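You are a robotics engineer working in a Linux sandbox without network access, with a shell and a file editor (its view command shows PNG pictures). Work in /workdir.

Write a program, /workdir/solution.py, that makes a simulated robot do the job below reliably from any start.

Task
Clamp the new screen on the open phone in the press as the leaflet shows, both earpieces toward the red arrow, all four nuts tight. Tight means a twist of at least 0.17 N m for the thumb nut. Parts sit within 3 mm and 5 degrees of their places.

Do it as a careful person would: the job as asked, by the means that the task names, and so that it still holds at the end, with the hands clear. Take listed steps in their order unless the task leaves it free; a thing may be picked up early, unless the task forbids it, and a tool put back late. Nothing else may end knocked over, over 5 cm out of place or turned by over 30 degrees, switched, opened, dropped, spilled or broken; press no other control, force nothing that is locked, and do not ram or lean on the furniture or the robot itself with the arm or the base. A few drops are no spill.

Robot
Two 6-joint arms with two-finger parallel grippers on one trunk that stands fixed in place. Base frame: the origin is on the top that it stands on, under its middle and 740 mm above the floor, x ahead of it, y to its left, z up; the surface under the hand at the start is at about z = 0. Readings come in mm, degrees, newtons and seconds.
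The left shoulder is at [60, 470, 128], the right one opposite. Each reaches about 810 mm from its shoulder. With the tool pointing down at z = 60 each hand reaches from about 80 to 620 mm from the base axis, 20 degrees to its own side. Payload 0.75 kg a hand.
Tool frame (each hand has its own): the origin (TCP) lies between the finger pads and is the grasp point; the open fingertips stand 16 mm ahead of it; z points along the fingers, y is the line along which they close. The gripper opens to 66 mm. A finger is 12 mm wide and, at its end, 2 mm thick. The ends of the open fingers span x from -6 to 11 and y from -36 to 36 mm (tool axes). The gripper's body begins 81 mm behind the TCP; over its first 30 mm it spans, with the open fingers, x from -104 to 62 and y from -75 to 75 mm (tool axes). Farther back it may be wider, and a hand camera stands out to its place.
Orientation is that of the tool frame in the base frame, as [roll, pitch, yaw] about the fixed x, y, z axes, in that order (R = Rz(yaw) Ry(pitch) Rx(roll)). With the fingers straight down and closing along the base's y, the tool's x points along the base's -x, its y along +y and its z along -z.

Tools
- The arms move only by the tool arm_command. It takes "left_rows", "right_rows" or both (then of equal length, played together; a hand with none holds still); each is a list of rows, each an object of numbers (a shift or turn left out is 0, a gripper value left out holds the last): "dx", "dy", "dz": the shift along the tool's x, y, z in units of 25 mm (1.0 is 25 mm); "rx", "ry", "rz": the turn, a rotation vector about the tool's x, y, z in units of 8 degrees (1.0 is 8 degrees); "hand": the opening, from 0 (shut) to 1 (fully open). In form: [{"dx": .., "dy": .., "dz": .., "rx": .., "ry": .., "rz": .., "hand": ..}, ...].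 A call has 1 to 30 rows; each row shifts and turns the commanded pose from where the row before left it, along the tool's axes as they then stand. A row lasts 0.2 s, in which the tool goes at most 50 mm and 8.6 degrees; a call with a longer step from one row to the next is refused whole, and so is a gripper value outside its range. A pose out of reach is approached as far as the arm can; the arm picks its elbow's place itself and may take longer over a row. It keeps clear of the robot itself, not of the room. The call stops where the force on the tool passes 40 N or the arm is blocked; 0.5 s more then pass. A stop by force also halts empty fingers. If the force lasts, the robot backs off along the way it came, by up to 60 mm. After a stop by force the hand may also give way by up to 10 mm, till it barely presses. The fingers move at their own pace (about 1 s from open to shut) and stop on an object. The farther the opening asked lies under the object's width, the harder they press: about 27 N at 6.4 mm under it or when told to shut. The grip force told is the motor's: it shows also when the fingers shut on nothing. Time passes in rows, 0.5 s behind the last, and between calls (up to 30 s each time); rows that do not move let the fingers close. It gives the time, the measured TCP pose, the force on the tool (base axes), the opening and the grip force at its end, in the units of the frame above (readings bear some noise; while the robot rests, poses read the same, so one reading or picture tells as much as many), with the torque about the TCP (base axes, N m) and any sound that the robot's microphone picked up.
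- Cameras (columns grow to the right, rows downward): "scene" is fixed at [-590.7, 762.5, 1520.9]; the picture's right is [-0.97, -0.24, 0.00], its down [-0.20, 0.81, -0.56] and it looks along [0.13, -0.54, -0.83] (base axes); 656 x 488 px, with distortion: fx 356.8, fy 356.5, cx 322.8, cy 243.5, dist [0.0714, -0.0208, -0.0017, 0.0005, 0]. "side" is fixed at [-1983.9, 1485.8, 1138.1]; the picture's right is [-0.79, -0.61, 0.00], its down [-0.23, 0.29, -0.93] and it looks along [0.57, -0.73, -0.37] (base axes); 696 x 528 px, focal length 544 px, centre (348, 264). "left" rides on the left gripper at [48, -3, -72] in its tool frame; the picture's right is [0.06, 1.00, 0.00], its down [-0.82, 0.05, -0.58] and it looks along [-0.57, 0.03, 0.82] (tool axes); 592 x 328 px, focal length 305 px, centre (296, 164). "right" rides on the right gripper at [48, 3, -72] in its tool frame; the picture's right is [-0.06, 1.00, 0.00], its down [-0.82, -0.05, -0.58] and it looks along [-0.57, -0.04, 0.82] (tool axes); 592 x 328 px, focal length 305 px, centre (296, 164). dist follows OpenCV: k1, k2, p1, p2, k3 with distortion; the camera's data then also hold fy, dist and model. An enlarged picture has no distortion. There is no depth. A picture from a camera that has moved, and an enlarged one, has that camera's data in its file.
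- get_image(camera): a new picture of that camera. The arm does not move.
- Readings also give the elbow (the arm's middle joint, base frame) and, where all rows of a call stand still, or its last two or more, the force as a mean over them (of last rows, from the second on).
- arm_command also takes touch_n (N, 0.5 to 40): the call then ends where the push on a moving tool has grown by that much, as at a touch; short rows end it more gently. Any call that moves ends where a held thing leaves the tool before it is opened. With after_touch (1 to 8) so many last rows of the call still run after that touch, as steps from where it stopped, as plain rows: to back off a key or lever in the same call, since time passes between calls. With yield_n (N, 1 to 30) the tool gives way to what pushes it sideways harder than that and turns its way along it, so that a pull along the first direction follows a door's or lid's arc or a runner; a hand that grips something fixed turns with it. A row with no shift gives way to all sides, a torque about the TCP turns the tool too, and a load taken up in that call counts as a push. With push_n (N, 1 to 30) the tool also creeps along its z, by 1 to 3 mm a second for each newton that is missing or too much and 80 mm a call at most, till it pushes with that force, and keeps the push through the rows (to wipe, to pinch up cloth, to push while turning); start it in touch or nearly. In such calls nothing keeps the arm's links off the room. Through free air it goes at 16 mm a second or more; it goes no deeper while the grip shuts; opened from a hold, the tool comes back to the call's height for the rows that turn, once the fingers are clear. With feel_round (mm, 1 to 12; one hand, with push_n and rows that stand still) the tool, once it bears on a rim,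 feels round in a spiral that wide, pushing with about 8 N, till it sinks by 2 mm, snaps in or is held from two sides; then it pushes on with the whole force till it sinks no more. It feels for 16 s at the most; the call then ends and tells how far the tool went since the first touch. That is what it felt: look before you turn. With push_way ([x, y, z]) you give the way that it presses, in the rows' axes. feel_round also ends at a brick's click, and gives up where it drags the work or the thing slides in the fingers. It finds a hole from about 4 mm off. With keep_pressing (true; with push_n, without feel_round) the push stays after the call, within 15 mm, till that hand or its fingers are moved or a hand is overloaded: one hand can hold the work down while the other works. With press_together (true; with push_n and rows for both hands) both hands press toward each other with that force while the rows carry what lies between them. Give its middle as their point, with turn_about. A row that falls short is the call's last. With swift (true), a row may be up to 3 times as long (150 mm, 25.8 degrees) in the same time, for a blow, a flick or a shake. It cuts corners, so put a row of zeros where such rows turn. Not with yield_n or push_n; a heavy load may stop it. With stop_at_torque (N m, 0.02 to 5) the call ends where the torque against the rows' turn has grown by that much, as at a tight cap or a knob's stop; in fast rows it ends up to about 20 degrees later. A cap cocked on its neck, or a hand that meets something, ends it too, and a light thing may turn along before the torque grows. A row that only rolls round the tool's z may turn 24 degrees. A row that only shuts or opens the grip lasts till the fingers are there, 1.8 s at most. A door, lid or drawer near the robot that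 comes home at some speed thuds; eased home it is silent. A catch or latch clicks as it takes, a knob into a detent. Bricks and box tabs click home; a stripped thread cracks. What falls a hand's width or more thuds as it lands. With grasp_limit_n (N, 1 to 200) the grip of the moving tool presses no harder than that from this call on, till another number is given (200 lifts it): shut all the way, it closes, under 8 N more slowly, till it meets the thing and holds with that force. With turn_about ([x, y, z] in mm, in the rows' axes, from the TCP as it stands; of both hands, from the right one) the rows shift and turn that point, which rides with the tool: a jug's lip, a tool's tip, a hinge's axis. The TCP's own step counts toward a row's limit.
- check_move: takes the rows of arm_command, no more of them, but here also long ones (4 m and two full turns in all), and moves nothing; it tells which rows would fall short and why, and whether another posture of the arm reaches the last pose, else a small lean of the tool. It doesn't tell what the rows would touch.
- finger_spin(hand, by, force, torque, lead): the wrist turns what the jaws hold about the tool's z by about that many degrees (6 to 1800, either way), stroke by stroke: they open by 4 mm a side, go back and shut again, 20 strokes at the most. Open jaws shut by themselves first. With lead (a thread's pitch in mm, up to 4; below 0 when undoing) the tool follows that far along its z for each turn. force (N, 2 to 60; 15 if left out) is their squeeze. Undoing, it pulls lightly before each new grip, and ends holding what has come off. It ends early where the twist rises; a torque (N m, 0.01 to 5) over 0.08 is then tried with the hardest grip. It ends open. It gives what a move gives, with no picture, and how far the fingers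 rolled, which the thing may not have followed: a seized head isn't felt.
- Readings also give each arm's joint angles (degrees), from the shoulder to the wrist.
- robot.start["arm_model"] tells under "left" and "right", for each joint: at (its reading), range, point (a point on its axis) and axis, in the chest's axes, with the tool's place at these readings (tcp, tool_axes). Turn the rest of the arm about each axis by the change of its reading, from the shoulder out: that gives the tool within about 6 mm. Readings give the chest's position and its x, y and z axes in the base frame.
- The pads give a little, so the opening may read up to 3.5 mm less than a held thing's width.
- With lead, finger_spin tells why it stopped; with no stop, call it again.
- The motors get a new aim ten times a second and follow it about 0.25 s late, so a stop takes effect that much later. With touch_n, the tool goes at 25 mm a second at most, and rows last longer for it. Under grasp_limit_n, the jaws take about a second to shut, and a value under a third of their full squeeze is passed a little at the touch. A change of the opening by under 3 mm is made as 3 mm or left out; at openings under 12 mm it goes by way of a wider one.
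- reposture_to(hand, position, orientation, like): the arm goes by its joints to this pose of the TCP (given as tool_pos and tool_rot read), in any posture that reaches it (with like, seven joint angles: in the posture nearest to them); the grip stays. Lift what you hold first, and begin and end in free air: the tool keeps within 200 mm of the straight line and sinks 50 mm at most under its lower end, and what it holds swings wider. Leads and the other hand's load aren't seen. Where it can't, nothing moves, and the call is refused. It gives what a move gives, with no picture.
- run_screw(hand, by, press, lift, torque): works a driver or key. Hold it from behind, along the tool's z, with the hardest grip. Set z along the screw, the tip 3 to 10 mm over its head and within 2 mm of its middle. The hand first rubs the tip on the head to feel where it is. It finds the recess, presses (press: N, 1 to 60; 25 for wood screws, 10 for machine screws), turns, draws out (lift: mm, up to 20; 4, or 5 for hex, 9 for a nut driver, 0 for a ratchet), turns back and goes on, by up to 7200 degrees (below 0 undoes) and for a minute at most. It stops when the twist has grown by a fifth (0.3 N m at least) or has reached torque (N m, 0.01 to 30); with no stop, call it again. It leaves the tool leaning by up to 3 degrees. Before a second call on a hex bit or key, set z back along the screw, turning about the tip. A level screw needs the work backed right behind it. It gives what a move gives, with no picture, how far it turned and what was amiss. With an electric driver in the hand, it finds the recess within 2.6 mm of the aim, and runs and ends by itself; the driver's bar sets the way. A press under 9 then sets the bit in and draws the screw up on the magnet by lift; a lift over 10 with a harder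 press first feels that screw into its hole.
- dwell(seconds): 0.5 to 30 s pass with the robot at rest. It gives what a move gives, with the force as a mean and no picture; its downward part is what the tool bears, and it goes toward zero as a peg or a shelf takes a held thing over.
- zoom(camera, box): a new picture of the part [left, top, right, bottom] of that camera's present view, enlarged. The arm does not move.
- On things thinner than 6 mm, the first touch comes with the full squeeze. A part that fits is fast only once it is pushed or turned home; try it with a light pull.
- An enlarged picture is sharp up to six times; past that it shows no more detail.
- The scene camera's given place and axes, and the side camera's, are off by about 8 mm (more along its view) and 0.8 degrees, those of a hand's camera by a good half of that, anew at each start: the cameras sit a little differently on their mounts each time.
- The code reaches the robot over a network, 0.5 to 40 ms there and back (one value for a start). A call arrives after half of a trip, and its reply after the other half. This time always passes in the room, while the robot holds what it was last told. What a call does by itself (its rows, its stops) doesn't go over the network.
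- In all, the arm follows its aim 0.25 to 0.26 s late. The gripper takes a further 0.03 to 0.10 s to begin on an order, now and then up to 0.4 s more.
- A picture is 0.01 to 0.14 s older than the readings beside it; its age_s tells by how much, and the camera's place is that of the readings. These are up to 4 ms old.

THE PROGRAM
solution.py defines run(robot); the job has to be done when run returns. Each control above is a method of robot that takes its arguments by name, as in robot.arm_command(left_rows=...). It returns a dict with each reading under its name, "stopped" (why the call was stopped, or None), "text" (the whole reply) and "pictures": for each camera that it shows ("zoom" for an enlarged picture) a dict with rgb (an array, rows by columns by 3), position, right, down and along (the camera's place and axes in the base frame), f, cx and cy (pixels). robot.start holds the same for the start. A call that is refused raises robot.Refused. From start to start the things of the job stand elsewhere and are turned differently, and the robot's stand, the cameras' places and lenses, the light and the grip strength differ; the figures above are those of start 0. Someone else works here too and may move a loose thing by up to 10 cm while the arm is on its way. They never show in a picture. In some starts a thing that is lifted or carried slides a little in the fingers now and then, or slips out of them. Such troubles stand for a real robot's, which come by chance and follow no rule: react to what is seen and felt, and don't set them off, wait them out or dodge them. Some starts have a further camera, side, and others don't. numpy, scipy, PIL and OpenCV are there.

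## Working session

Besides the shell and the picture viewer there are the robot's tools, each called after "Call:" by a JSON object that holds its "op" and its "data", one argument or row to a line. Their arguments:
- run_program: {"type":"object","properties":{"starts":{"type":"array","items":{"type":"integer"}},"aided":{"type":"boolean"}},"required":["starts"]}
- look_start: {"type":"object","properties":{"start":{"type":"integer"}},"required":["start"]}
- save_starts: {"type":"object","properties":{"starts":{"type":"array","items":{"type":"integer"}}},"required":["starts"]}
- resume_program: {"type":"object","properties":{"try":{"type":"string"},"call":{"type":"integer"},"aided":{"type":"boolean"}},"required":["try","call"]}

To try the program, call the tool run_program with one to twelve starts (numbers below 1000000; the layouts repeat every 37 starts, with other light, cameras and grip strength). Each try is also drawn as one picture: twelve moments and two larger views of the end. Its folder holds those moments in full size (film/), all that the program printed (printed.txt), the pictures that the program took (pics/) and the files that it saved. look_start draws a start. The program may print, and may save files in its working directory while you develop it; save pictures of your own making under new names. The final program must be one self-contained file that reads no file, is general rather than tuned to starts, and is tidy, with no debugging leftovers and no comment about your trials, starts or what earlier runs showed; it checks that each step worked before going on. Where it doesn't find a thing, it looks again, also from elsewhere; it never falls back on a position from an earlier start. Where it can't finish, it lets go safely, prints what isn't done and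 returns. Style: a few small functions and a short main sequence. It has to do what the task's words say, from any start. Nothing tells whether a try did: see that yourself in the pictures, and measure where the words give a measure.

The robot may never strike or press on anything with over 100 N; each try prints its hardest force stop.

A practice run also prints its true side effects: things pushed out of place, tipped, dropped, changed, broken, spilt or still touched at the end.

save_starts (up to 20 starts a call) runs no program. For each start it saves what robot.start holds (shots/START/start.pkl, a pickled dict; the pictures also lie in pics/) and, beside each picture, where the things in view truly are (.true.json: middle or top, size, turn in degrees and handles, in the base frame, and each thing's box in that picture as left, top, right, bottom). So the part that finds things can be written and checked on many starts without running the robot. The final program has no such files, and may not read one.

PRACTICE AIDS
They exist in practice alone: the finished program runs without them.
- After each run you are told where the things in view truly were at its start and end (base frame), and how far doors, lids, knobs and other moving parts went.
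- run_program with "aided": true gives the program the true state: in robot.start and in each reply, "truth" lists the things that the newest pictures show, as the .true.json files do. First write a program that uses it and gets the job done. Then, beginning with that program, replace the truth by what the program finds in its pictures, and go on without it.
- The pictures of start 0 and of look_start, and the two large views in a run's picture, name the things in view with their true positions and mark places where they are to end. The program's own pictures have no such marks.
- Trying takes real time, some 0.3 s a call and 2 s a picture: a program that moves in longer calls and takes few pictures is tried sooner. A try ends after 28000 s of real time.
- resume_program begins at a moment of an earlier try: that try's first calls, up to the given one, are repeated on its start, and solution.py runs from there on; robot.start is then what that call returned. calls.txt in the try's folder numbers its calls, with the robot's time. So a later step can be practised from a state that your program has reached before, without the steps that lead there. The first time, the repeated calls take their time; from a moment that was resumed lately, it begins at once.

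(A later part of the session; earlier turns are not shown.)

```bash
cd /workdir/dev; ls -la . src; wc -l src/*.py; cat build.sh; cat src/10_geometry.py src/11_debug.py src/15_shapes.py src/16_parts.py
```

```text
.:
total 336
drwxr-xr-x 3 agent agent  4096 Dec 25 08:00 .
drwxr-xr-x 8 agent agent  4096 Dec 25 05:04 ..
-rw-r--r-- 1 agent agent   710 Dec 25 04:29 a1.py
-rw-r--r-- 1 agent agent   744 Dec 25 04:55 a10.py
-rw-r--r-- 1 agent agent   684 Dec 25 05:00 a11.py
-rw-r--r-- 1 agent agent  1748 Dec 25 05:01 a12.py
-rw-r--r-- 1 agent agent  1521 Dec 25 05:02 a13.py
-rw-r--r-- 1 agent agent   613 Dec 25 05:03 a14.py
-rw-r--r-- 1 agent agent  1575 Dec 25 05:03 a15.py
-rw-r--r-- 1 agent agent   936 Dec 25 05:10 a16.py
-rw-r--r-- 1 agent agent   409 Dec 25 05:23 a17.py
-rw-r--r-- 1 agent agent  2203 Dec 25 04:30 a2.py
-rw-r--r-- 1 agent agent  4063 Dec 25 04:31 a3.py
-rw-r--r-- 1 agent agent   542 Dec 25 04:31 a4.py
-rw-r--r-- 1 agent agent  2023 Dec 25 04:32 a5.py
-rw-r--r-- 1 agent agent  1002 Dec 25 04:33 a6.py
-rw-r--r-- 1 agent agent  1994 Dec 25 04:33 a7.py
-rw-r--r-- 1 agent agent  2976 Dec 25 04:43 a8.py
-rw-r--r-- 1 agent agent  1294 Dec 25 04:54 a9.py
-rw-r--r-- 1 agent agent   431 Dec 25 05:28 b1.py
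-rw-r--r-- 1 agent agent  1430 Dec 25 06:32 b10.py
-rw-r--r-- 1 agent agent   292 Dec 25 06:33 b11.py
-rw-r--r-- 1 agent agent  1450 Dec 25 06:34 b12.py
-rw-r--r-- 1 agent agent   495 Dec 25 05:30 b2.py
-rw-r--r-- 1 agent agent  1043 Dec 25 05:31 b3.py
-rw-r--r-- 1 agent agent   679 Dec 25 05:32 b4.py
-rw-r--r-- 1 agent agent  1618 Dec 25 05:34 b5.py
-rw-r--r-- 1 agent agent   541 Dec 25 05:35 b6.py
-rw-r--r-- 1 agent agent   775 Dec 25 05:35 b7.py
-rw-r--r-- 1 agent agent   512 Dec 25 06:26 b8.py
-rw-r--r-- 1 agent agent   404 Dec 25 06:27 b9.py
-rwxr-xr-x 1 agent agent   158 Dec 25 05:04 build.sh
-rw-r--r-- 1 agent agent  2746 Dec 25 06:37 c1.py
-rw-r--r-- 1 agent agent   300 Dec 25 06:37 c2.py
-rw-r--r-- 1 agent agent   962 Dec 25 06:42 c3.py
-rw-r--r-- 1 agent agent   872 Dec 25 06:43 c4.py
-rw-r--r-- 1 agent agent  1306 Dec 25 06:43 c5.py
-rw-r--r-- 1 agent agent   816 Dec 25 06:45 c6.py
-rw-r--r-- 1 agent agent   733 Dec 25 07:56 d1.py
-rw-r--r-- 1 agent agent   888 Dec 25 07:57 d2.py
-rw-r--r-- 1 agent agent   603 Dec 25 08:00 d3.py
-rw-r--r-- 1 agent agent  1023 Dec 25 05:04 e1.py
-rw-r--r-- 1 agent agent  1107 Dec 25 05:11 e2.py
-rw-r--r-- 1 agent agent  3029 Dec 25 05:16 e3.py
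-rw-r--r-- 1 agent agent   897 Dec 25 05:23 e4.py
-rw-r--r-- 1 agent agent  7173 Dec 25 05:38 e5.py
-rw-r--r-- 1 agent agent  1189 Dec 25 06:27 e6.py
-rw-r--r-- 1 agent agent  4660 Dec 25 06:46 e7.py
-rw-r--r-- 1 agent agent  2460 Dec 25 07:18 e8.py
-rw-r--r-- 1 agent agent  1521 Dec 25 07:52 e9.py
-rw-r--r-- 1 agent agent  1538 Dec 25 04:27 kin.py
-rw-r--r-- 1 agent agent  1685 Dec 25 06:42 lib.py
-rw-r--r-- 1 agent agent   950 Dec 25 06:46 mk.py
-rw-r--r-- 1 agent agent  1457 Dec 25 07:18 mkres.py
-rw-r--r-- 1 agent agent  3438 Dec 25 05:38 mock.py
-rw-r--r-- 1 agent agent   922 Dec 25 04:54 pl.py
-rw-r--r-- 1 agent agent 14554 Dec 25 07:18 res.py
-rw-r--r-- 1 agent agent 74319 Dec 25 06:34 sight014.pkl
drwxr-xr-x 2 agent agent  4096 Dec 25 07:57 src
-rw-r--r-- 1 agent agent  2634 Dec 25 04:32 v0.py
-rw-r--r-- 1 agent agent  1844 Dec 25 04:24 x0.py

src:
total 72
drwxr-xr-x 2 agent agent 4096 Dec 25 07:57 .
drwxr-xr-x 3 agent agent 4096 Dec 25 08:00 ..
-rw-r--r-- 1 agent agent 4004 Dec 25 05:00 10_geometry.py
-rw-r--r-- 1 agent agent  491 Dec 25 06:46 11_debug.py
-rw-r--r-- 1 agent agent 3111 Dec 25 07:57 15_shapes.py
-rw-r--r-- 1 agent agent 2863 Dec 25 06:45 16_parts.py
-rw-r--r-- 1 agent agent 7677 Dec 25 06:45 20_edges.py
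-rw-r--r-- 1 agent agent 9007 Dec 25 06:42 30_arm.py
-rw-r--r-- 1 agent agent 3979 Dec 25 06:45 40_calibrate.py
-rw-r--r-- 1 agent agent 3776 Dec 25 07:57 50_world.py
-rw-r--r-- 1 agent agent 3183 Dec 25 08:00 55_search.py
-rw-r--r-- 1 agent agent 6025 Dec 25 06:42 60_bench.py
-rw-r--r-- 1 agent agent 4729 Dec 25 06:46 70_handling.py
  112 src/10_geometry.py
   10 src/11_debug.py
   71 src/15_shapes.py
   67 src/16_parts.py
  142 src/20_edges.py
  195 src/30_arm.py
   79 src/40_calibrate.py
   74 src/50_world.py
   53 src/55_search.py
  105 src/60_bench.py
   93 src/70_handling.py
 1001 total
#!/bin/bash
# usage: build.sh [experiment.py]
cd /workdir/dev; cat src/*.py $1 > ../solution.py; python3 -m py_compile ../solution.py && wc -l ../solution.py
"""Clamp a new screen on an open phone in the screen press.

Units are mm and degrees; a pose is a 4 x 4 matrix.  The pose of a thing is
that of the middle of its top face, with x along its length and z up.
"""
import itertools

import cv2
import numpy as np
from scipy.ndimage import gaussian_filter1d
from scipy.optimize import least_squares
from scipy.spatial.transform import Rotation

inv = np.linalg.inv
norm = np.linalg.norm


class Trouble(Exception):
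    """A step did not work out."""


# ---------------------------------------------------------------- geometry

def pose(xyz=(0, 0, 0), turn=(0, 0, 0)):
    """The pose with this position and this rotation vector."""
    result = np.eye(4)
    result[:3, :3] = cv2.Rodrigues(np.radians(np.asarray(turn, float)))[0]
    result[:3, 3] = xyz
    return result


def flat(x=0, y=0, z=0, yaw=0):
    return pose((x, y, z), (0, 0, yaw))


def twist(frame):
    """Position and rotation vector of a pose, as six numbers."""
    return np.r_[frame[:3, 3], Rotation.from_matrix(frame[:3, :3]).as_rotvec(degrees=True)]


def apply(frame, points):
    return points @ frame[:3, :3].T + frame[:3, 3]


def raised(frame, height):
    return flat(z=height) @ frame


def yaw_of(frame):
    return np.degrees(np.arctan2(frame[1, 0], frame[0, 0]))


def lean_of(frame):
    return np.degrees(np.arccos(np.clip(frame[2, 2], -1, 1)))


def apart(a, b):
    """Horizontal distance between two poses."""
    return norm(a[:2, 3] - b[:2, 3])


def unit(vectors):
    return vectors / (norm(vectors, axis=-1, keepdims=True) + 1e-12)


def about(axis, degrees):
    """Rotation matrices about one coordinate axis, for any array of angles."""
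    angle = np.radians(degrees)
    i, j = (axis + 1) % 3, (axis + 2) % 3
    result = np.zeros(np.shape(angle) + (3, 3))
    result[..., axis, axis] = 1
    result[..., i, i] = result[..., j, j] = np.cos(angle)
    result[..., j, i] = np.sin(angle)
    result[..., i, j] = -np.sin(angle)
    return result


class Linkage:
    """Forward and inverse kinematics of one arm; both take arrays of cases."""

    def __init__(self, model, chest):
        shoulder, elbow, wrist = np.array(model['point'])[[1, 3, 5]]
        rise = elbow - shoulder
        self.shoulder = shoulder + chest
        self.upper, self.fore, self.hand = norm(rise), norm(wrist - elbow), norm(model['tcp'] - wrist)
        ahead = rise[:2] @ unit((wrist - shoulder)[:2])
        self.crank = np.degrees(np.arctan2(ahead, rise[2])) - model['at'][1]
        self.limits = np.delete(model['range'], 2, 0).T

    def forward(self, q):
        waist = about(2, q[..., 0])
        upper = waist @ about(1, q[..., 1] + self.crank)
        fore = waist @ about(1, q[..., 1] + q[..., 2] - 90)
        tool = fore @ about(0, q[..., 3]) @ about(1, q[..., 4]) @ about(0, q[..., 5]) @ about(1, 90)
        result = np.zeros(q.shape[:-1] + (4, 4))
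        result[..., :3, :3], result[..., 3, 3] = tool, 1
        result[..., :3, 3] = (self.shoulder + self.upper * upper[..., 2]
                              + self.fore * fore[..., 0] + self.hand * tool[..., 2])
        return result

    def inverse(self, tool):
        x, y, z = np.moveaxis(tool[..., :3, 3] - self.hand * tool[..., :3, 2] - self.shoulder, -1, 0)
        cosine = (x * x + y * y + z * z - self.upper ** 2 - self.fore ** 2) / (2 * self.upper * self.fore)
        bend = np.arccos(np.clip(cosine, -1, 1))
        slope = (np.arctan2(np.hypot(x, y), z)
                 - np.arctan2(self.fore * np.sin(bend), self.upper + self.fore * np.cos(bend)))
        waist = np.arctan2(y, x)
        fore = about(2, np.degrees(waist)) @ about(1, np.degrees(slope + bend) - 90)
        m = fore.swapaxes(-1, -2) @ tool[..., :3, :3] @ about(1, -90)
        q = np.stack([waist, slope, bend, np.arctan2(m[..., 1, 0], -m[..., 2, 0]),
                      np.arccos(np.clip(m[..., 0, 0], -1, 1)), np.arctan2(m[..., 0, 1], m[..., 0, 2])], -1)
        return np.degrees(q) + [0, -self.crank, self.crank, 0, 0, 0]


import pickle, time
_OUT = []
def log(*a):
    if not _OUT: _OUT.append(open('out.txt', 'w')); np.set_printoptions(precision=2, suppress=True, linewidth=220)
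    print(*a, file=_OUT[0], flush=True)
def tail(reply): return ' | '.join(l for l in reply['text'].split('\n') if not l.startswith(('left_', 'right_', 'chest', 'clock')))[:500]
DATA = []
def pack(v): return dict(side=v.arm.side, q=v.q, opening=v.opening, rgb=v.rgb.round().astype(np.uint8), f=v.f, cx=v.centre[0], cy=v.centre[1])


# ---------------------------------------------------------------- what the things look like
# A shape takes the eye's place in the thing's frame and gives the edges that show from there:
# rows of point, tangent, outward direction and colour step from inside to outside (zero: any).

GAMMA, FAINTEST_EDGE, EDGE_NOISE, SEARCH_REACH = 2.4, 2.5, .8, 60
ANY, DARK = np.zeros(3), np.ones(3) / 3
RED, GREEN, BLUE, YELLOW = np.array([[-1, .5, .5], [.5, -1, .5], [.7, 0, -.7], [-.5, -.5, 1]])
WOOD = np.array([-.7, 0, .7])
UP = np.array([0, 0, 1.])

PRESS_TOP, STUD_HEIGHT = 18, 52.4
HOLES = [(y, x) for y in (66.8, -66.8) for x in (14.5, -14.5)]
STUDS = [(y, x) for y in (38.3, -38.3) for x in (32.8, -32.8)]
SCREWS = [(y, x) for y in (90, -90) for x in (50, -50)]
ARROW = np.array([[80, -16, 1.5], [96, 0, 1.5], [80, 16, 1.5]])
FINGER_HULL = np.array([[x, y, z] for z, xs, ys in ((16, (-6, 6), (0, 2)), (-45, (-31, 26), (0, 22)))
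                        for x in xs for y in ys], float)


def edges(points, tangents, outward, tint):
    return np.hstack(np.broadcast_arrays(points, tangents, outward, tint))


def line(a, b, count, outward=None, tint=ANY):
    a, b = np.array(a, float), np.array(b, float)
    points = a + (np.arange(count)[:, None] + 1) / (count + 1) * (b - a)
    return edges(points, unit(b - a), np.cross(unit(b - a), UP) if outward is None else outward, tint)


def arc(centre, radius, count, tint=ANY, start=0, sweep=360):
    turns = about(2, start + (np.arange(count) + .5) / count * sweep)
    return edges(centre + radius * turns[:, :, 0], turns[:, :, 1], turns[:, :, 0], tint)


def oblong(length, width, radius, pitch, tint=ANY):
    """A rectangle with round corners."""
    parts = []
    for quarter, (a, b) in enumerate([(length / 2, width / 2), (width / 2, length / 2)] * 2):
        turn = about(2, 90 * quarter)
        parts += [line(turn @ [a, radius - b, 0], turn @ [a, b - radius, 0], int(2 * (b - radius) / pitch), tint=tint),
                  arc(turn @ [a - radius, b - radius, 0], radius, int(radius / pitch + 1), tint, 90 * quarter, 90)]
    return np.vstack(parts)


def facing(rim, eye):
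    """Which edges of a top face have their side wall turned to the eye."""
    return ((eye - rim[:, :3]) * rim[:, 6:9]).sum(1) > 0


def lowered(rim, depth):
    return rim - np.eye(12)[2] * depth


PRESS_RIM = oblong(200, 120, 6.5, 4, DARK)
PRESS_MARKS = np.vstack([arc((*at, 0), 5.6, 14, DARK) for at in HOLES]
                        + [arc((*at, 1.1), 2.7, 8, -DARK) for at in SCREWS]
                        + [line(ARROW[i - 1], ARROW[i], 8, tint=RED) for i in range(3)])


def press_shape(eye):
    return np.vstack([PRESS_RIM[~facing(PRESS_RIM, eye)], PRESS_MARKS])


def finger_shape(opening):
    one = np.vstack([line((17.1, 12.2, -20), (9.7, -.4, 14), 14, [1, 0, 0], DARK),
                     line((7.5, 0, 16.4), (-1.8, 0, 16.4), 10, [0, -1, 0], DARK),
                     line((-1.8, 0, 16.4), (-9.8, 0, -30), 20, [0, -1, 0], DARK)]) + np.eye(12)[1] * opening / 2
    both = np.vstack([one, one * np.r_[[1, -1, 1] * 3, 1, 1, 1]])
    return lambda eye: both


def prism(rim, height):
    """The outline of a convex prism under a rim."""
    up = np.eye(12)[8]
    return lambda eye: np.vstack([rim[facing(rim, eye) != (eye[2] > 0)] + up,
                                  lowered(rim[facing(rim, eye) != (eye[2] < -height)], height) - up])


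def flanks(eye, radius, top, bottom, count, tint):
    """The two lines along which a cylinder's wall turns out of sight."""
    angle = np.degrees(np.arctan2(eye[1], eye[0]) + np.arccos(min(radius / norm(eye[:2]), 1)) * np.array([1, -1]))
    return np.vstack([line(radius * out + top * UP, radius * out + bottom * UP, count, out, tint)
                      for out in about(2, angle)[:, :, 0]])


def placed(shape, frame):
    """A shape as it stands in another frame."""
    def there(eye):
        points, tangents, outward, tints = np.split(shape(apply(inv(frame), eye)), 4, 1)
        return edges(apply(frame, points), tangents @ frame[:3, :3].T, outward @ frame[:3, :3].T, tints)
    return there


def patch(left, right, near, far, tint, pitch=4):
    """A rectangle printed on a top face."""
    return oblong(right - left, far - near, .5, pitch, tint) + np.r_[(left + right) / 2, (near + far) / 2, np.zeros(10)]


def slab_shape(height, tint, width=57.4, marks=()):
    body = prism(oblong(121.5, width, 7, 3, tint), height)
    return lambda eye: np.vstack([body(eye), *marks]) if eye[2] > 0 else body(eye)


PHONE_MARKS = [patch(-43.1, 22.9, -22.5, 8.2, -DARK), patch(48.4, 53.5, -10.2, 10.2, -DARK, 2), patch(-56.9, 56.9, -25.3, 25.3, DARK)]
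SCREEN_MARKS = [patch(-54.5, 44.1, -25.5, 25.5, DARK, 3), patch(49.8, 53.4, -10.3, 10.3, DARK, 2)]
BAR_BODY = prism(oblong(89.6, 17.6, 2, 2, YELLOW), 10)
BAR_HOLES = np.vstack([arc((x, 0, 0), 4, 14, DARK) for x in (32.8, -32.8)])
NUT_CORNERS = 12.54 * about(2, np.arange(12) * 30)[:, :, 0]
NUT_HEAD = prism(np.vstack([line(NUT_CORNERS[i - 1], NUT_CORNERS[i], 4, tint=DARK) for i in range(12)]), 10.4)
NUT_BORE, NUT_COLLAR = arc((0, 0, 0), 3.33, 16), arc((0, 0, -14), 7, 24)
PIN_FLAT = arc((0, 0, 0), 3.62, 16)


def bar_shape(eye):
    return np.vstack([BAR_BODY(eye), BAR_HOLES])


def nut_shape(eye):
    parts = [NUT_HEAD(eye)]
    slope = (eye[2] + 7) / norm(eye)
    if slope > .3:
        parts.append(NUT_BORE)
    if slope < -.3:
        parts += [NUT_COLLAR, lowered(NUT_BORE, 14)]
    if abs(slope) < .6:
        parts.append(flanks(eye, 12.3, 0, -10.4, 6, DARK))
    if abs(slope) <= .3:
        parts += [NUT_COLLAR[facing(NUT_COLLAR, eye) != (slope < 0)], flanks(eye, 7, -11.5, -14, 2, ANY)]
    return np.vstack(parts)


def pin_shape(length):
    """A pin that shows this far down from its top."""
    body = prism(arc((0, 0, 0), 5, 24), length - 2.2)
    return lambda eye: np.vstack([lowered(body(eye + 2.2 * UP), 2.2), PIN_FLAT,
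                                  flanks(eye, 5, -2.2, -length, 14, ANY)])
```

```bash
cd /workdir/dev; cat src/20_edges.py src/30_arm.py
```

```text
# ---------------------------------------------------------------- fitting shapes to pictures

class View:
    """A picture of a hand camera, with the readings that it was taken at."""

    def __init__(self, arm, picture, scale=1):
        self.arm, self.q, self.opening, scale = arm, arm.q, arm.opening, min(scale, 1)
        self.rgb = cv2.resize(picture['rgb'].astype(np.float32), None, fx=scale, fy=scale, interpolation=cv2.INTER_AREA)
        self.f, self.centre = scale * picture['f'], scale * np.array([picture['cx'], picture['cy']])
        self.blockers = []  # things that may stand in front of what is looked for
        self.size = np.array(self.rgb.shape[1::-1])
        self.place()

    def place(self):
        """Set the camera's pose by the arm's present calibration, and mask the fingers."""
        self.tool = self.arm.tool_at(self.q)
        self.pose = self.tool @ self.arm.mount
        self.free = np.ones(self.rgb.shape[:2], np.uint8)
        for side in (1, -1):
            self.hide(apply(self.tool, (FINGER_HULL + [0, self.opening / 2, 0]) * [1, side, 1]))

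    def hide(self, corners):
        hull = cv2.convexHull(self.project(corners).round().astype(np.int32))
        cv2.fillConvexPoly(self.free, hull, 0)
        cv2.polylines(self.free, [hull], True, 0, 5)

    def project(self, points):
        local = (points - self.pose[:3, 3]) @ self.pose[:3, :3]
        return local[..., :2] / np.maximum(local[..., 2:], 5) * self.f + self.centre

    def shows(self, pixels):
        at = np.clip(pixels, 3, self.size - 4)
        return (at == pixels).all(-1) & (self.free[at[..., 1].astype(int), at[..., 0].astype(int)] > 0)


def sample(image, pixels):
    grid = (pixels - .5).astype(np.float32)
    return cv2.remap(image, grid[..., 0], grid[..., 1], cv2.INTER_LINEAR, borderMode=cv2.BORDER_REPLICATE)


def outline_in(view, shape, frame):
    """Where a shape's edges should show: points, pixels, outward normals and colour steps."""
    points, tangents, outward, tints = np.split(shape(apply(inv(frame), view.pose[:3, 3])), 4, 1)
    pixels, ahead, outside = (view.project(apply(frame, points + .1 * d)) for d in (0, tangents, outward))
    normals = unit(ahead - pixels)[:, ::-1] * [1, -1]
    normals *= np.sign(((outside - pixels) * normals).sum(1, keepdims=True))
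    seen = view.shows(pixels)
    if view.blockers:
        places = apply(frame, points)
        rays = places + np.arange(2, 70, 2.5)[:, None, None] * unit(view.pose[:3, 3] - places)
        seen &= np.min([thing.distance(rays) for thing in view.blockers], axis=(0, 1)) > .8
    return points[seen], pixels[seen], normals[seen], tints[seen]


def edge_strength(view, pixels, normals, tints, reach):
    """Colour profiles across the expected edges, and how well each step in them matches."""
    steps = np.arange(-reach, reach + .01, .5)
    across = pixels[:, None] + steps[:, None] * normals[:, None]
    along = normals[:, None, ::-1] * [1, -1]
    profile = sum(sample(view.rgb, across + k * along) for k in (-1.2, 0, 1.2)) / 3
    slope = gaussian_filter1d(profile, 1.6, axis=1, order=1, mode='nearest') * 2
    signed = (slope * tints[:, None]).sum(2)
    strength = np.where(tints.any(1, keepdims=True), signed, norm(slope, axis=2) / 1.7)
    return steps, profile, slope, strength / np.sqrt(profile.mean(2) / 100 + .2)


def find_edges(view, pixels, normals, tints, reach):
    """For each expected edge: how far along its normal it lies, and whether one was found."""
    steps, profile, slope, strength = edge_strength(view, pixels, normals, tints, reach + 2)
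    peaks = (strength >= np.roll(strength, 1, 1)) & (strength >= np.roll(strength, -1, 1))
    best = (np.sqrt(np.maximum(strength, 0)) * peaks * np.exp(-(steps / reach) ** 2)).argmax(1)
    each = np.arange(len(best))
    light = ((profile / 255) ** GAMMA * slope[each, best][:, None]).sum(2)  # blur is even only in linear light
    rise = gaussian_filter1d(light, 1.6, axis=1, order=1, mode='nearest')
    top = np.where(abs(np.arange(len(steps)) - best[:, None]) <= 2, rise, -np.inf).argmax(1).clip(1, len(steps) - 2)
    a, b, c = (rise[each, top + k] for k in (-1, 0, 1))
    shift = steps[top] + .5 * np.clip(.5 * (a - c) / np.minimum(a - 2 * b + c, -1e-9), -1, 1)
    return shift, strength[each, best] > FAINTEST_EDGE


def pixel_slopes(view, frame, points, pixels, normals):
    """How far each edge moves in the picture per mm or degree that its shape moves."""
    nudged = [view.project(apply(frame @ pose(d[:3], d[3:]), points)) for d in np.eye(6) * .01]
    return ((np.array(nudged) - pixels) * normals).sum(2).T * 100


class Fit:
    """A shape's pose fitted to its edges in some views.

    doubt is the spread of the guess along and about the shape's own axes;
    match is the share of the edges that were found where they belong.
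    """

    def __init__(self, shape, guess, views, doubt, reaches=(6, 4, 2.5, 2), search=True):
        self.shape, self.views, self.pose, self.match, self.count = shape, views, guess, 0, 0
        self.information = prior = np.diag(1 / np.asarray(doubt, float) ** 2)
        if search:
            self.search(np.asarray(doubt))
        for reach in reaches:
            rows = np.vstack([self.equations(view, reach) for view in views])
            if len(rows) < 12:
                return
            slopes, shifts, found = rows[:, :6], rows[:, 6], rows[:, 7]
            moved, step = twist(inv(guess) @ self.pose), np.zeros(6)
            for width in reach * np.array([.7, .5, .35, .25, .2]):
                weights = found / (1 + ((shifts - slopes @ step) / width) ** 2) ** 2 / (EDGE_NOISE * reach / 2) ** 2
                self.information = slopes.T @ (slopes * weights[:, None]) + prior
                step = np.linalg.solve(self.information, slopes.T @ (weights * shifts) - prior @ moved)
            self.pose = self.pose @ pose(step[:3], step[3:])
        self.count = (found * (abs(shifts - slopes @ step) < .9)).sum()
        self.match = self.count / len(rows)

    def equations(self, view, reach):
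        points, pixels, normals, tints = outline_in(view, self.shape, self.pose)
        if not len(points):
            return np.zeros((0, 8))
        return np.c_[(pixel_slopes(view, self.pose, points, pixels, normals), *find_edges(view, pixels, normals, tints, reach))]

    def search(self, doubt):
        """Move to where the shape lies on the strongest edges, out of ever closer clouds of poses."""
        slopes, strengths = [], []
        for view in self.views:
            points, pixels, normals, tints = outline_in(view, self.shape, self.pose)
            if len(points):
                slopes.append(pixel_slopes(view, self.pose, points, pixels, normals))
                strengths.append(edge_strength(view, pixels, normals, tints, SEARCH_REACH)[3])
        if not slopes:
            return
        slopes, strengths = np.vstack(slopes), np.clip(np.vstack(strengths), 0, 3 * FAINTEST_EDGE)
        cloud = np.random.default_rng(0).normal(size=(6000, 6)) * doubt
        moves = np.vstack([np.zeros(6), cloud])
        for blur, closer in ((5, .3), (3, .1), (2, .04), (1.5, 0)):
            at = np.clip(2 * (moves @ slopes.T + SEARCH_REACH) + .5, 0, 4 * SEARCH_REACH).astype(int)
            score = gaussian_filter1d(strengths, blur, axis=1)[np.arange(len(slopes)), at].mean(1)
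            best = moves[np.argsort(.04 * ((moves / doubt) ** 2).sum(1) - score)[:30]]
            moves = np.vstack([best, np.repeat(best, 80, 0) + closer * cloud[:80 * len(best)]])
        self.pose = self.pose @ pose(best[0, :3], best[0, 3:])

    def spread(self):
        return np.sqrt(np.diag(inv(self.information)))


# ---------------------------------------------------------------- moving an arm

DOWN = pose(turn=(0, 180, 0))
FULL_OPENING, STRAIGHTEST_ELBOW = 66, 27
DESCENT = np.array([1, 1, 1, 1, -1, 1])  # the side from which each joint runs up to an exact pose
RUN_UP = DESCENT * [.45, .6, .6, .6, .6, .8]
FINEST_SCALE = 4.5  # pixels per mm


def tool_pose(readings, side):
    turn = Rotation.from_euler('xyz', readings[side + '_tool_rot'], degrees=True)
    return pose(readings[side + '_tool_pos'], turn.as_rotvec(degrees=True))


def camera_pose(picture):
    turn = Rotation.from_matrix(np.transpose([picture['right'], picture['down'], picture['along']]))
    return pose(picture['position'], turn.as_rotvec(degrees=True))


class Arm:
    """One arm.  Poses are true ones; q (measured) and aim (commanded) are the motors' angles."""

    def __init__(self, robot, side):
        start = robot.start
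        self.robot, self.side = robot, side
        self.links = Linkage(start['arm_model'][side], np.array(start['chest position']))
        self.stated_mount = inv(tool_pose(start, side)) @ camera_pose(start['pictures'][side])
        self.mount, self.offsets, self.base = self.stated_mount, np.zeros(6), np.eye(4)
        self.read(start)
        self.aim = self.q
        self.bias = np.zeros(6)  # what the aim needs on top of sag and friction, as learned on the way
        self.load = self.hold = None  # the thing in the hand, and its pose in the tool's frame

    def read(self, reply):
        self.reply = reply
        self.q = self.links.inverse(tool_pose(reply, self.side))
        self.opening = reply[self.side + '_opening']

    def tool_at(self, q):
        return self.base @ self.links.forward(q + self.offsets)

    def joints_for(self, tool):
        return self.links.inverse(inv(self.base) @ tool) - self.offsets

    @property
    def tool(self):
        return self.tool_at(self.q)

    def reaches(self, tool):
        q = self.joints_for(tool)
        low, high = self.links.limits
        straight = np.minimum(q[..., 2], q[..., 2] + self.offsets[2]) < STRAIGHTEST_ELBOW
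        return ((q > low + 8) & (q < high - 8)).all(-1) & ~straight & (q[..., 4] > 15) & (abs(q[..., 3]) < 80)

    def aim_for(self, q, way):
        """The aim that brings the joints to q against their sag and friction, going this way."""
        lever = (2 * self.links.upper * np.sin(np.radians(q[1] + self.links.crank))
                 + 1.3 * self.links.fore * np.sin(np.radians(q[1] + q[2])))
        sag = np.array([0, -.1 - .00175 * lever, -.28, 0, -.1, .1])
        play = np.array([.14, .62 + .00085 * abs(lever), .5, .17, .22, .25])
        return q + sag + way * play

    def jump(self, aim):
        """Set the aim outright.  Over a short way this lands more exactly than rows do."""
        goal = self.links.forward(aim)
        turn = Rotation.from_matrix(goal[:3, :3]).as_euler('xyz', degrees=True)
        try:
            self.read(self.robot.reposture_to(hand=self.side, position=goal[:3, 3].tolist(), orientation=turn.tolist(),
                                              like=list(self.reply[self.side + '_joint angles'])))
            if self.reply['stopped']: log('JUMP STOP', self.reply['stopped'], tail(self.reply))
        except self.robot.Refused as e:
            log('JUMP REFUSED', e)
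            self.play(self.rows([aim]))
        self.aim = aim

    def sync(self):
        """Stay, and make the aim known again after a call that moved it."""
        self.aim = self.q
        self.jump(self.aim_for(self.q, 0))

    def rows(self, aims):
        """The rows that lead through these aims."""
        fine = [self.aim]
        for aim in aims:
            step = twist(inv(self.links.forward(fine[-1])) @ self.links.forward(aim))
            fine += list(np.linspace(fine[-1], aim, 2 + int(max(norm(step[:3]) / 46, norm(step[3:]) / 8.2)))[1:])
        frames, self.aim = self.links.forward(np.array(fine)), fine[-1]
        steps = [twist(inv(a) @ b) / [25, 25, 25, 8, 8, 8] for a, b in zip(frames, frames[1:])]
        return [dict(zip(('dx', 'dy', 'dz', 'rx', 'ry', 'rz'), step.tolist())) for step in steps]

    def play(self, rows):
        """False if the robot stopped on the way."""
        for first in range(0, len(rows), 30):
            self.read(self.robot.arm_command(**{self.side + '_rows': rows[first:first + 30]}))
            if self.reply['stopped'] or 'short' in self.reply['text']:
                log('STOP', self.reply['stopped'], tail(self.reply))
                return False
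        return True

    def follow(self, path, opening=None):
        """Take the joints through a list of angles; False if the robot stopped on the way."""
        aims, before, way = [], self.q, np.zeros(6)
        for q in path:
            way = np.where(abs(q - before) > .04, np.sign(q - before), way)
            aims.append(self.aim_for(q, way))
            before = q
        rows = self.rows(aims)
        if opening is not None:
            rows[0]['hand'] = min(opening / FULL_OPENING, 1)
        arrived = self.play(rows)
        if not arrived:
            self.sync()
        return arrived

    def rest(self):
        """Let the arm come to rest where it is, with no joint on the point of slipping."""
        self.follow([self.q])

    def set_fingers(self, opening):
        self.rest()
        self.play([dict(hand=min(opening / FULL_OPENING, 1))])

    def leaned(self, tool):
        """The pose, leaned outward as far as the arm needs to reach it."""
        axis = np.cross(unit((tool[:3, 3] - self.links.shoulder) * [1, 1, 0]), UP)
        options = np.array([pose(turn=axis * lean) @ tool for lean in range(0, 31, 2)])
        options[:, :3, 3] = tool[:3, 3]
        return options[self.reaches(options).argmax()]

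    def course(self, start, goal, pace=40):
        """The joints' angles from pose to pose, by pace mm a row, never lower than the straight way."""
        first, last = self.joints_for(start), self.joints_for(goal)
        count = 1 + int(max(norm(goal[:3, 3] - start[:3, 3]) / pace, abs(last - first).max() / 16))
        frames = self.tool_at(np.linspace(first, last, count + 1)[1:])
        line = np.linspace(start[:3, 3], goal[:3, 3], count + 1)[1:]
        if apart(start, goal) < 80:
            frames[:, :3, 3] = line
        else:
            frames[:, 2, 3] = np.maximum(frames[:, 2, 3], line[:, 2])
        return list(self.joints_for(frames))

    def glide(self, goal, pace=40, opening=None):
        return self.follow(self.course(self.tool, goal, pace), opening)

    def rise(self, height, pace=3):
        return self.glide(raised(self.tool, height), pace)

    def step(self, tool):
        """Make one exact move down to a pose; returns how far each joint is from there."""
        q = self.joints_for(tool)
        self.jump(self.aim_for(q, DESCENT) + self.bias)
        self.read(self.robot.dwell(seconds=.5))
        return q - self.q

    def learn(self, lag):
        self.bias = np.clip(self.bias + lag, -.7, .7)

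    def hover(self, goal, within, point=np.zeros(3)):
        """Come down on a pose in free air, until a point of the tool meets its place."""
        for attempt in range(7):
            self.jump(self.aim_for(self.joints_for(goal) - RUN_UP, -DESCENT))
            lag = self.step(goal)
            miss = apply(goal, point) - apply(self.tool, point)
            log('   hover', miss, 'lag', lag, 'bias', self.bias)
            if norm(miss[:2]) < within * (1 + attempt / 5) and abs(miss[2]) < 1.2:
                return
            self.learn(lag * (.5 if attempt else .9))

    def sink(self, goal, stride=7):
        """Go straight down to a pose in steps; False if something is in the way."""
        height = self.tool[2, 3] - goal[2, 3]
        for left in np.linspace(height, 0, 2 + int(abs(height) / stride))[1:]:
            lag = self.step(raised(goal, left))
            log('   sink', round(left, 1), (raised(goal, left) - self.tool)[:3, 3], self.reply[self.side + '_contact_force'])
            if self.tool[2, 3] - goal[2, 3] - left > 2.2:
                return False
            self.learn(lag * [0, .3, .3, 0, .3, 0])
        return True

    def picture(self):
        self.rest()
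        return View(self, self.robot.get_image(camera=self.side)['pictures'][self.side])

    def close_up(self, points):
        """An enlarged picture that shows these points."""
        self.rest()
        whole = View(self, self.robot.start['pictures'][self.side])
        pixels = np.clip(whole.project(points), 0, whole.size)
        half = whole.size / 2 * np.clip((np.ptp(pixels, axis=0) / whole.size).max(), 1 / 4, 1)
        middle = np.clip((pixels.min(0) + pixels.max(0)) / 2, half, whole.size - half)
        box = [int(round(edge)) for edge in np.r_[middle - half, middle + half]]
        picture = self.robot.zoom(camera=self.side, box=box)['pictures']['zoom']
        return View(self, picture, FINEST_SCALE * norm(points.mean(0) - whole.pose[:3, 3]) / picture['f'])
```

```bash
cd /workdir/dev; cat src/40_calibrate.py src/50_world.py src/55_search.py
```

```text
# ---------------------------------------------------------------- calibration

def sight(shape, guess, view, doubt):
    """A shape's pose as one view's camera sees it, and the weights for errors against that."""
    rough = Fit(shape, guess, [view], doubt, (9, 6, 4))
    fit = Fit(shape, rough.pose, [view], np.array(doubt) * 3, (4, 2.5, 2), search=False)
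    spread = inv(fit.information) + np.diag([.15, .15, .15, .04, .04, .04]) ** 2
    return fit, (view, inv(view.pose) @ fit.pose, np.linalg.cholesky(inv(spread)).T)


def sight_press(view, press):
    """The sighting of the press in a view, or None."""
    fit, sighting = sight(press_shape, press, view, (12, 12, 6, 2.5, 2.5, 3))
    return sighting if fit.match > .75 and fit.count > 70 else None


def sight_fingers(views):
    """The sighting of the open fingers, which stand still while the rest blurs in the views' mean."""
    first = views[0]
    light = np.mean([(view.rgb / 255) ** GAMMA for view in views], 0)
    mean = View(first.arm, dict(rgb=light ** (1 / GAMMA) * 255, f=first.f, cx=first.centre[0], cy=first.centre[1]))
    mean.free[:] = 1
    fit, sighting = sight(finger_shape(np.mean([view.opening for view in views])), mean.tool, mean, (6, 6, 6, .35, .35, .35))
    return sighting if fit.match > .7 else None


def calibrate(press, sightings, fingers):
    """Fit the arms' joint offsets and camera mounts to their sightings; returns the press's pose."""
    arms = list(sightings)
    doubt = np.r_[30, 30, 10, [1.2, 1.2, 1.2, 4, 4, 4, 5, 5, 5, .5, .5, .5, 1, 1, 1, .5, .5] * len(arms)]

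    def adopt(x):
        for arm, part in zip(arms, x[3:].reshape(-1, 17)):
            arm.offsets, arm.mount = part[:6], pose(part[6:9], part[9:12]) @ arm.stated_mount
            arm.base = pose(arm.links.shoulder + part[12:15], (*part[15:], 0)) @ pose(-arm.links.shoulder)
        return flat(*press[:2, 3] + x[:2], PRESS_TOP, yaw_of(press) + x[2])

    def errors(x):
        at, result = adopt(x), [x / doubt]
        for arm in arms:
            views, seen, weights = zip(*sightings[arm])
            misses = inv(arm.tool_at(np.array([view.q for view in views])) @ arm.mount @ np.array(seen)) @ at
            misses = np.c_[misses[:, :3, 3], Rotation.from_matrix(misses[:, :3, :3]).as_rotvec(degrees=True)]
            result.append((np.array(weights) @ misses[..., None]).ravel())
            if fingers.get(arm):
                result.append(fingers[arm][2] @ twist(inv(arm.mount @ fingers[arm][1])))
        return np.concatenate(result)

    best = least_squares(errors, np.zeros(len(doubt)), x_scale=doubt)
    best = least_squares(errors, best.x, x_scale=doubt, loss='soft_l1', f_scale=2)
    log('calibration', best.x, 'cost', best.cost, len(best.fun))
    return adopt(best.x)


def vantage(arm, point, yaw, pitch, roll, distance):
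    """The tool's pose with a point at a distance from the camera, in the free middle of its picture."""
    tool = flat(yaw=yaw) @ DOWN @ pose(turn=(roll, pitch, 0))
    return pose(point - apply(tool @ arm.mount, distance * unit(np.array([0, -.2, 1])))) @ tool


def bearing(arm, point):
    x, y = point[:2] - arm.links.shoulder[:2]
    return np.degrees(np.arctan2(y, x))


def calibration_poses(arm, press, count=9):
    """Poses that look at the press, as unlike each other as the arm can reach."""
    point = press[:3, 3]
    cases = np.array(list(itertools.product(range(-120, 121, 20), (-20, 0, 20), (-18, 0, 18), (175, 230))))
    poses = np.array([vantage(arm, point, bearing(arm, point) + yaw, *rest) for yaw, *rest in cases])
    x, y, z = poses[:, :3, 3].T
    good = arm.reaches(poses) & arm.reaches(raised(poses, 15)) & (z > 105) & (x < point[0] + 90) & (x > 165)
    cases, poses = cases[good] / [40, 20, 18, 70], poses[good]
    chosen = [norm(cases - [0, 0, 0, 2.5], axis=1).argmin()]
    while len(chosen) < count:
        chosen.append(norm(cases[:, None] - cases[chosen], axis=2).min(1).argmax())
    return poses[sorted(chosen)]


# ---------------------------------------------------------------- things and the room they take

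class Kind:
    """A kind of thing: its size, its looks, and how it is gripped."""

    def __init__(self, name, size, radius, shape=None, turns=(0, 180), hold=0, bite=0):
        self.name, self.size, self.radius, self.shape = name, np.array(size, float), radius, shape
        self.turns = np.array([flat(yaw=turn) for turn in turns])  # the turns that leave it the same
        self.hold, self.bite = hold, bite  # depth of the grip's middle, and how far the fingertips go past it


ROUND = range(0, 360, 30)
PIN = Kind('guide pin', (10, 10, 44), 5, pin_shape(42), ROUND, 12, 10)
BED = Kind('bed', (121.5, 57.4, 8), 7, slab_shape(8, RED), hold=3, bite=3.8)
PHONE = Kind('phone', (121.5, 57.4, 8), 7, slab_shape(8, BLUE, marks=PHONE_MARKS), [0], 3, 3.8)
SCREEN = Kind('screen', (121.5, 57.4, 3), 7, slab_shape(3, ANY, marks=SCREEN_MARKS), [0], 1.5, 3)
PAD = Kind('pad', (121.5, 57.4, 8), 7, slab_shape(8, GREEN), hold=3, bite=3.8)
PLATE = Kind('pressure plate', (121.5, 57.4, 8), 7, slab_shape(8, ANY), hold=3, bite=3.8)
BAR = Kind('clamp bar', (89.6, 17.6, 10), 2, bar_shape, hold=4, bite=4.5)
NUT = Kind('thumb nut', (25, 25, 14), 12.5, nut_shape, range(15, 360, 30), 4.5, 6.5)
PRESS = Kind('press', (200, 120, PRESS_TOP), 6.5, press_shape, [0])
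STUD = Kind('stud', (6, 6, STUD_HEIGHT), 3)
RACK = Kind('rack', (150, 80, 14), 4, prism(oblong(150, 80, 4, 4, WOOD), 14))
TRAY = Kind('tray', (230, 220, 6), 4, prism(oblong(230, 220, 4, 6, WOOD), 6))
LEAFLET = Kind('leaflet', (420, 328, 10), 0)
TABLE = Kind('table', (4000, 4000, 100), 0)


class Thing:
    def __init__(self, kind, frame):
        self.kind, self.pose, self.seated = kind, frame, False

    def distance(self, points):
        """How far points are outside the thing (below zero: inside)."""
        half, radius = self.kind.size / 2, self.kind.radius
        beyond = abs(apply(inv(self.pose), points) + half * UP) - half + [radius, radius, 0]
        beside = norm(np.maximum(beyond[..., :2], 0), axis=-1) + np.minimum(beyond[..., :2].max(-1), 0) - radius
        return np.hypot(np.maximum(beside, 0), np.maximum(beyond[..., 2], 0)) + np.minimum(np.maximum(beside, beyond[..., 2]), 0)

    def points(self, margin=0):
        """Points on and in the box around the thing."""
        half = self.kind.size / 2
        return apply(self.pose, lattice(-half - margin, half + margin, 9) - half * UP)


def lattice(low, high, pitch):
    axes = [np.linspace(a, b, 2 + int((b - a) / pitch)) for a, b in zip(low, high)]
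    return np.stack(np.meshgrid(*axes), -1).reshape(-1, 3)


def post(x, y, radius, height):
    return Thing(Kind('post', (2 * radius, 2 * radius, height), radius), flat(x, y, height))


TIP, PAD_MIDDLE = 16.4, 1.5
FINGER_SECTIONS = np.array([[-81, -40, 35, 42], [-45, -24, 28, 24], [-20, -9, 18, 13], [TIP, -5, 9, 2.5]])  # z, x, x, thickness
FINGER = np.vstack([lattice((back, 0, z), (front, thickness, z), 6 if z > -40 else 16) for z in np.r_[TIP:-40:-5, -45:-82:-12]
                    for back, front, thickness in [[np.interp(z, *FINGER_SECTIONS[:, [0, k]].T) for k in (1, 2, 3)]]])
HAND = np.vstack([lattice((-108, -79, -111), (66, 79, -77), 18), lattice((32, -20, -77), (66, 20, -54), 18),
                  lattice((-45, -45, -240), (45, 45, -130), 30)])


def hand_points(opening):
    finger = FINGER + [0, opening / 2, 0]
    return np.vstack([finger, finger * [1, -1, 1], HAND])


def clearance(points, obstacles):
    """The least distance of points from the obstacles, up to 20 mm."""
    middle = points.mean(0)
    near = norm(points - middle, axis=1).max() + 20
    return min([thing.distance(points).min() for thing in obstacles if thing.distance(middle) < near] + [20])


# ---------------------------------------------------------------- searching pictures for things

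CELL, DIRECTIONS = 2.5, 24
GROUND = np.stack(np.meshgrid(np.arange(-40, 700, CELL), np.arange(-660, 560, CELL), [0.], indexing='ij'), -1)[:, :, 0]


def sharpness(view, points):
    """How well a view shows these points of a level plane."""
    rays = points - view.pose[:3, 3]
    return (view.shows(view.project(points)) & (rays @ view.pose[:3, 2] > 20)) * -rays[..., 2] / (rays ** 2).sum(-1)


class Chart:
    """The colour steps in one level plane, each cell as the two sharpest views show it."""

    def __init__(self, views, height):
        self.views, self.height, self.responses = views, height, {}
        points, weights, slopes = GROUND + height * UP, [], []
        for view in views:
            blur = max(CELL * view.f / (view.pose[2, 3] - height) / 3, .5)
            image = 2 * np.sqrt(sample(cv2.GaussianBlur(view.rgb, (0, 0), blur), view.project(points)) + 20)
            weights.append(cv2.erode(sharpness(view, points).astype(np.float32), np.ones((3, 3))))
            slopes.append(np.moveaxis(np.gradient(image, axis=(0, 1)), -1, 1))
        order = np.argsort(weights, 0)[:-3:-1]
        self.slopes = np.take_along_axis(np.stack(slopes, 2), order[None, None], 2)
        weights = np.take_along_axis(np.array(weights), order, 0) ** 2
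        self.weights = weights / (weights.sum(0) + 1e-12)

    def response(self, direction, tint):
        """Where edges with this outward direction and colour step lie, from 0 to 1."""
        if (direction, *tint) not in self.responses:
            across, along = np.tensordot(np.float32(about(2, direction * 360 / DIRECTIONS).T[:2, :2]), self.slopes, 1)
            step = np.tensordot(np.float32(tint), across, 1) if tint.any() else abs(across).mean(0)
            step = np.clip(step - abs(along).mean(0), 0, None)
            self.responses[(direction, *tint)] = np.pad(cv2.dilate((self.weights * step / (step + .35)).sum(0), np.ones((2, 2))), 100)
        return self.responses[(direction, *tint)]

    def spots(self, shape, sweep, count):
        """The likeliest places of a shape, turned by up to sweep degrees: pairs of score and pose."""
        rows = shape(1e4 * UP + 1)
        rows = rows[::1 + len(rows) // 80]
        best, yaws = np.zeros((2,) + GROUND.shape[:2], np.float32)
        for yaw in np.arange(0, sweep, np.degrees(2 * CELL / norm(rows[:, :2], axis=1).max())):
            cells = (rows[:, :3] @ about(2, yaw).T / CELL + 100).round().astype(int)
            directions = ((np.degrees(np.arctan2(rows[:, 7], rows[:, 6])) + yaw) * DIRECTIONS / 360).round() % DIRECTIONS
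            score = sum(self.response(direction, tint)[i:i + len(GROUND), j:j + GROUND.shape[1]]
                        for (i, j, _), direction, tint in zip(cells, directions, rows[:, 9:])) / len(rows)
            yaws[score > best], best = yaw, np.maximum(best, score)
        peaks = np.argwhere(best == cv2.dilate(best, np.ones((9, 9))))
        peaks = peaks[np.argsort(-best[tuple(peaks.T)])[:count]]
        return [(best[i, j], flat(*GROUND[i, j, :2] - CELL / 2, self.height, yaws[i, j])) for i, j in peaks]
```

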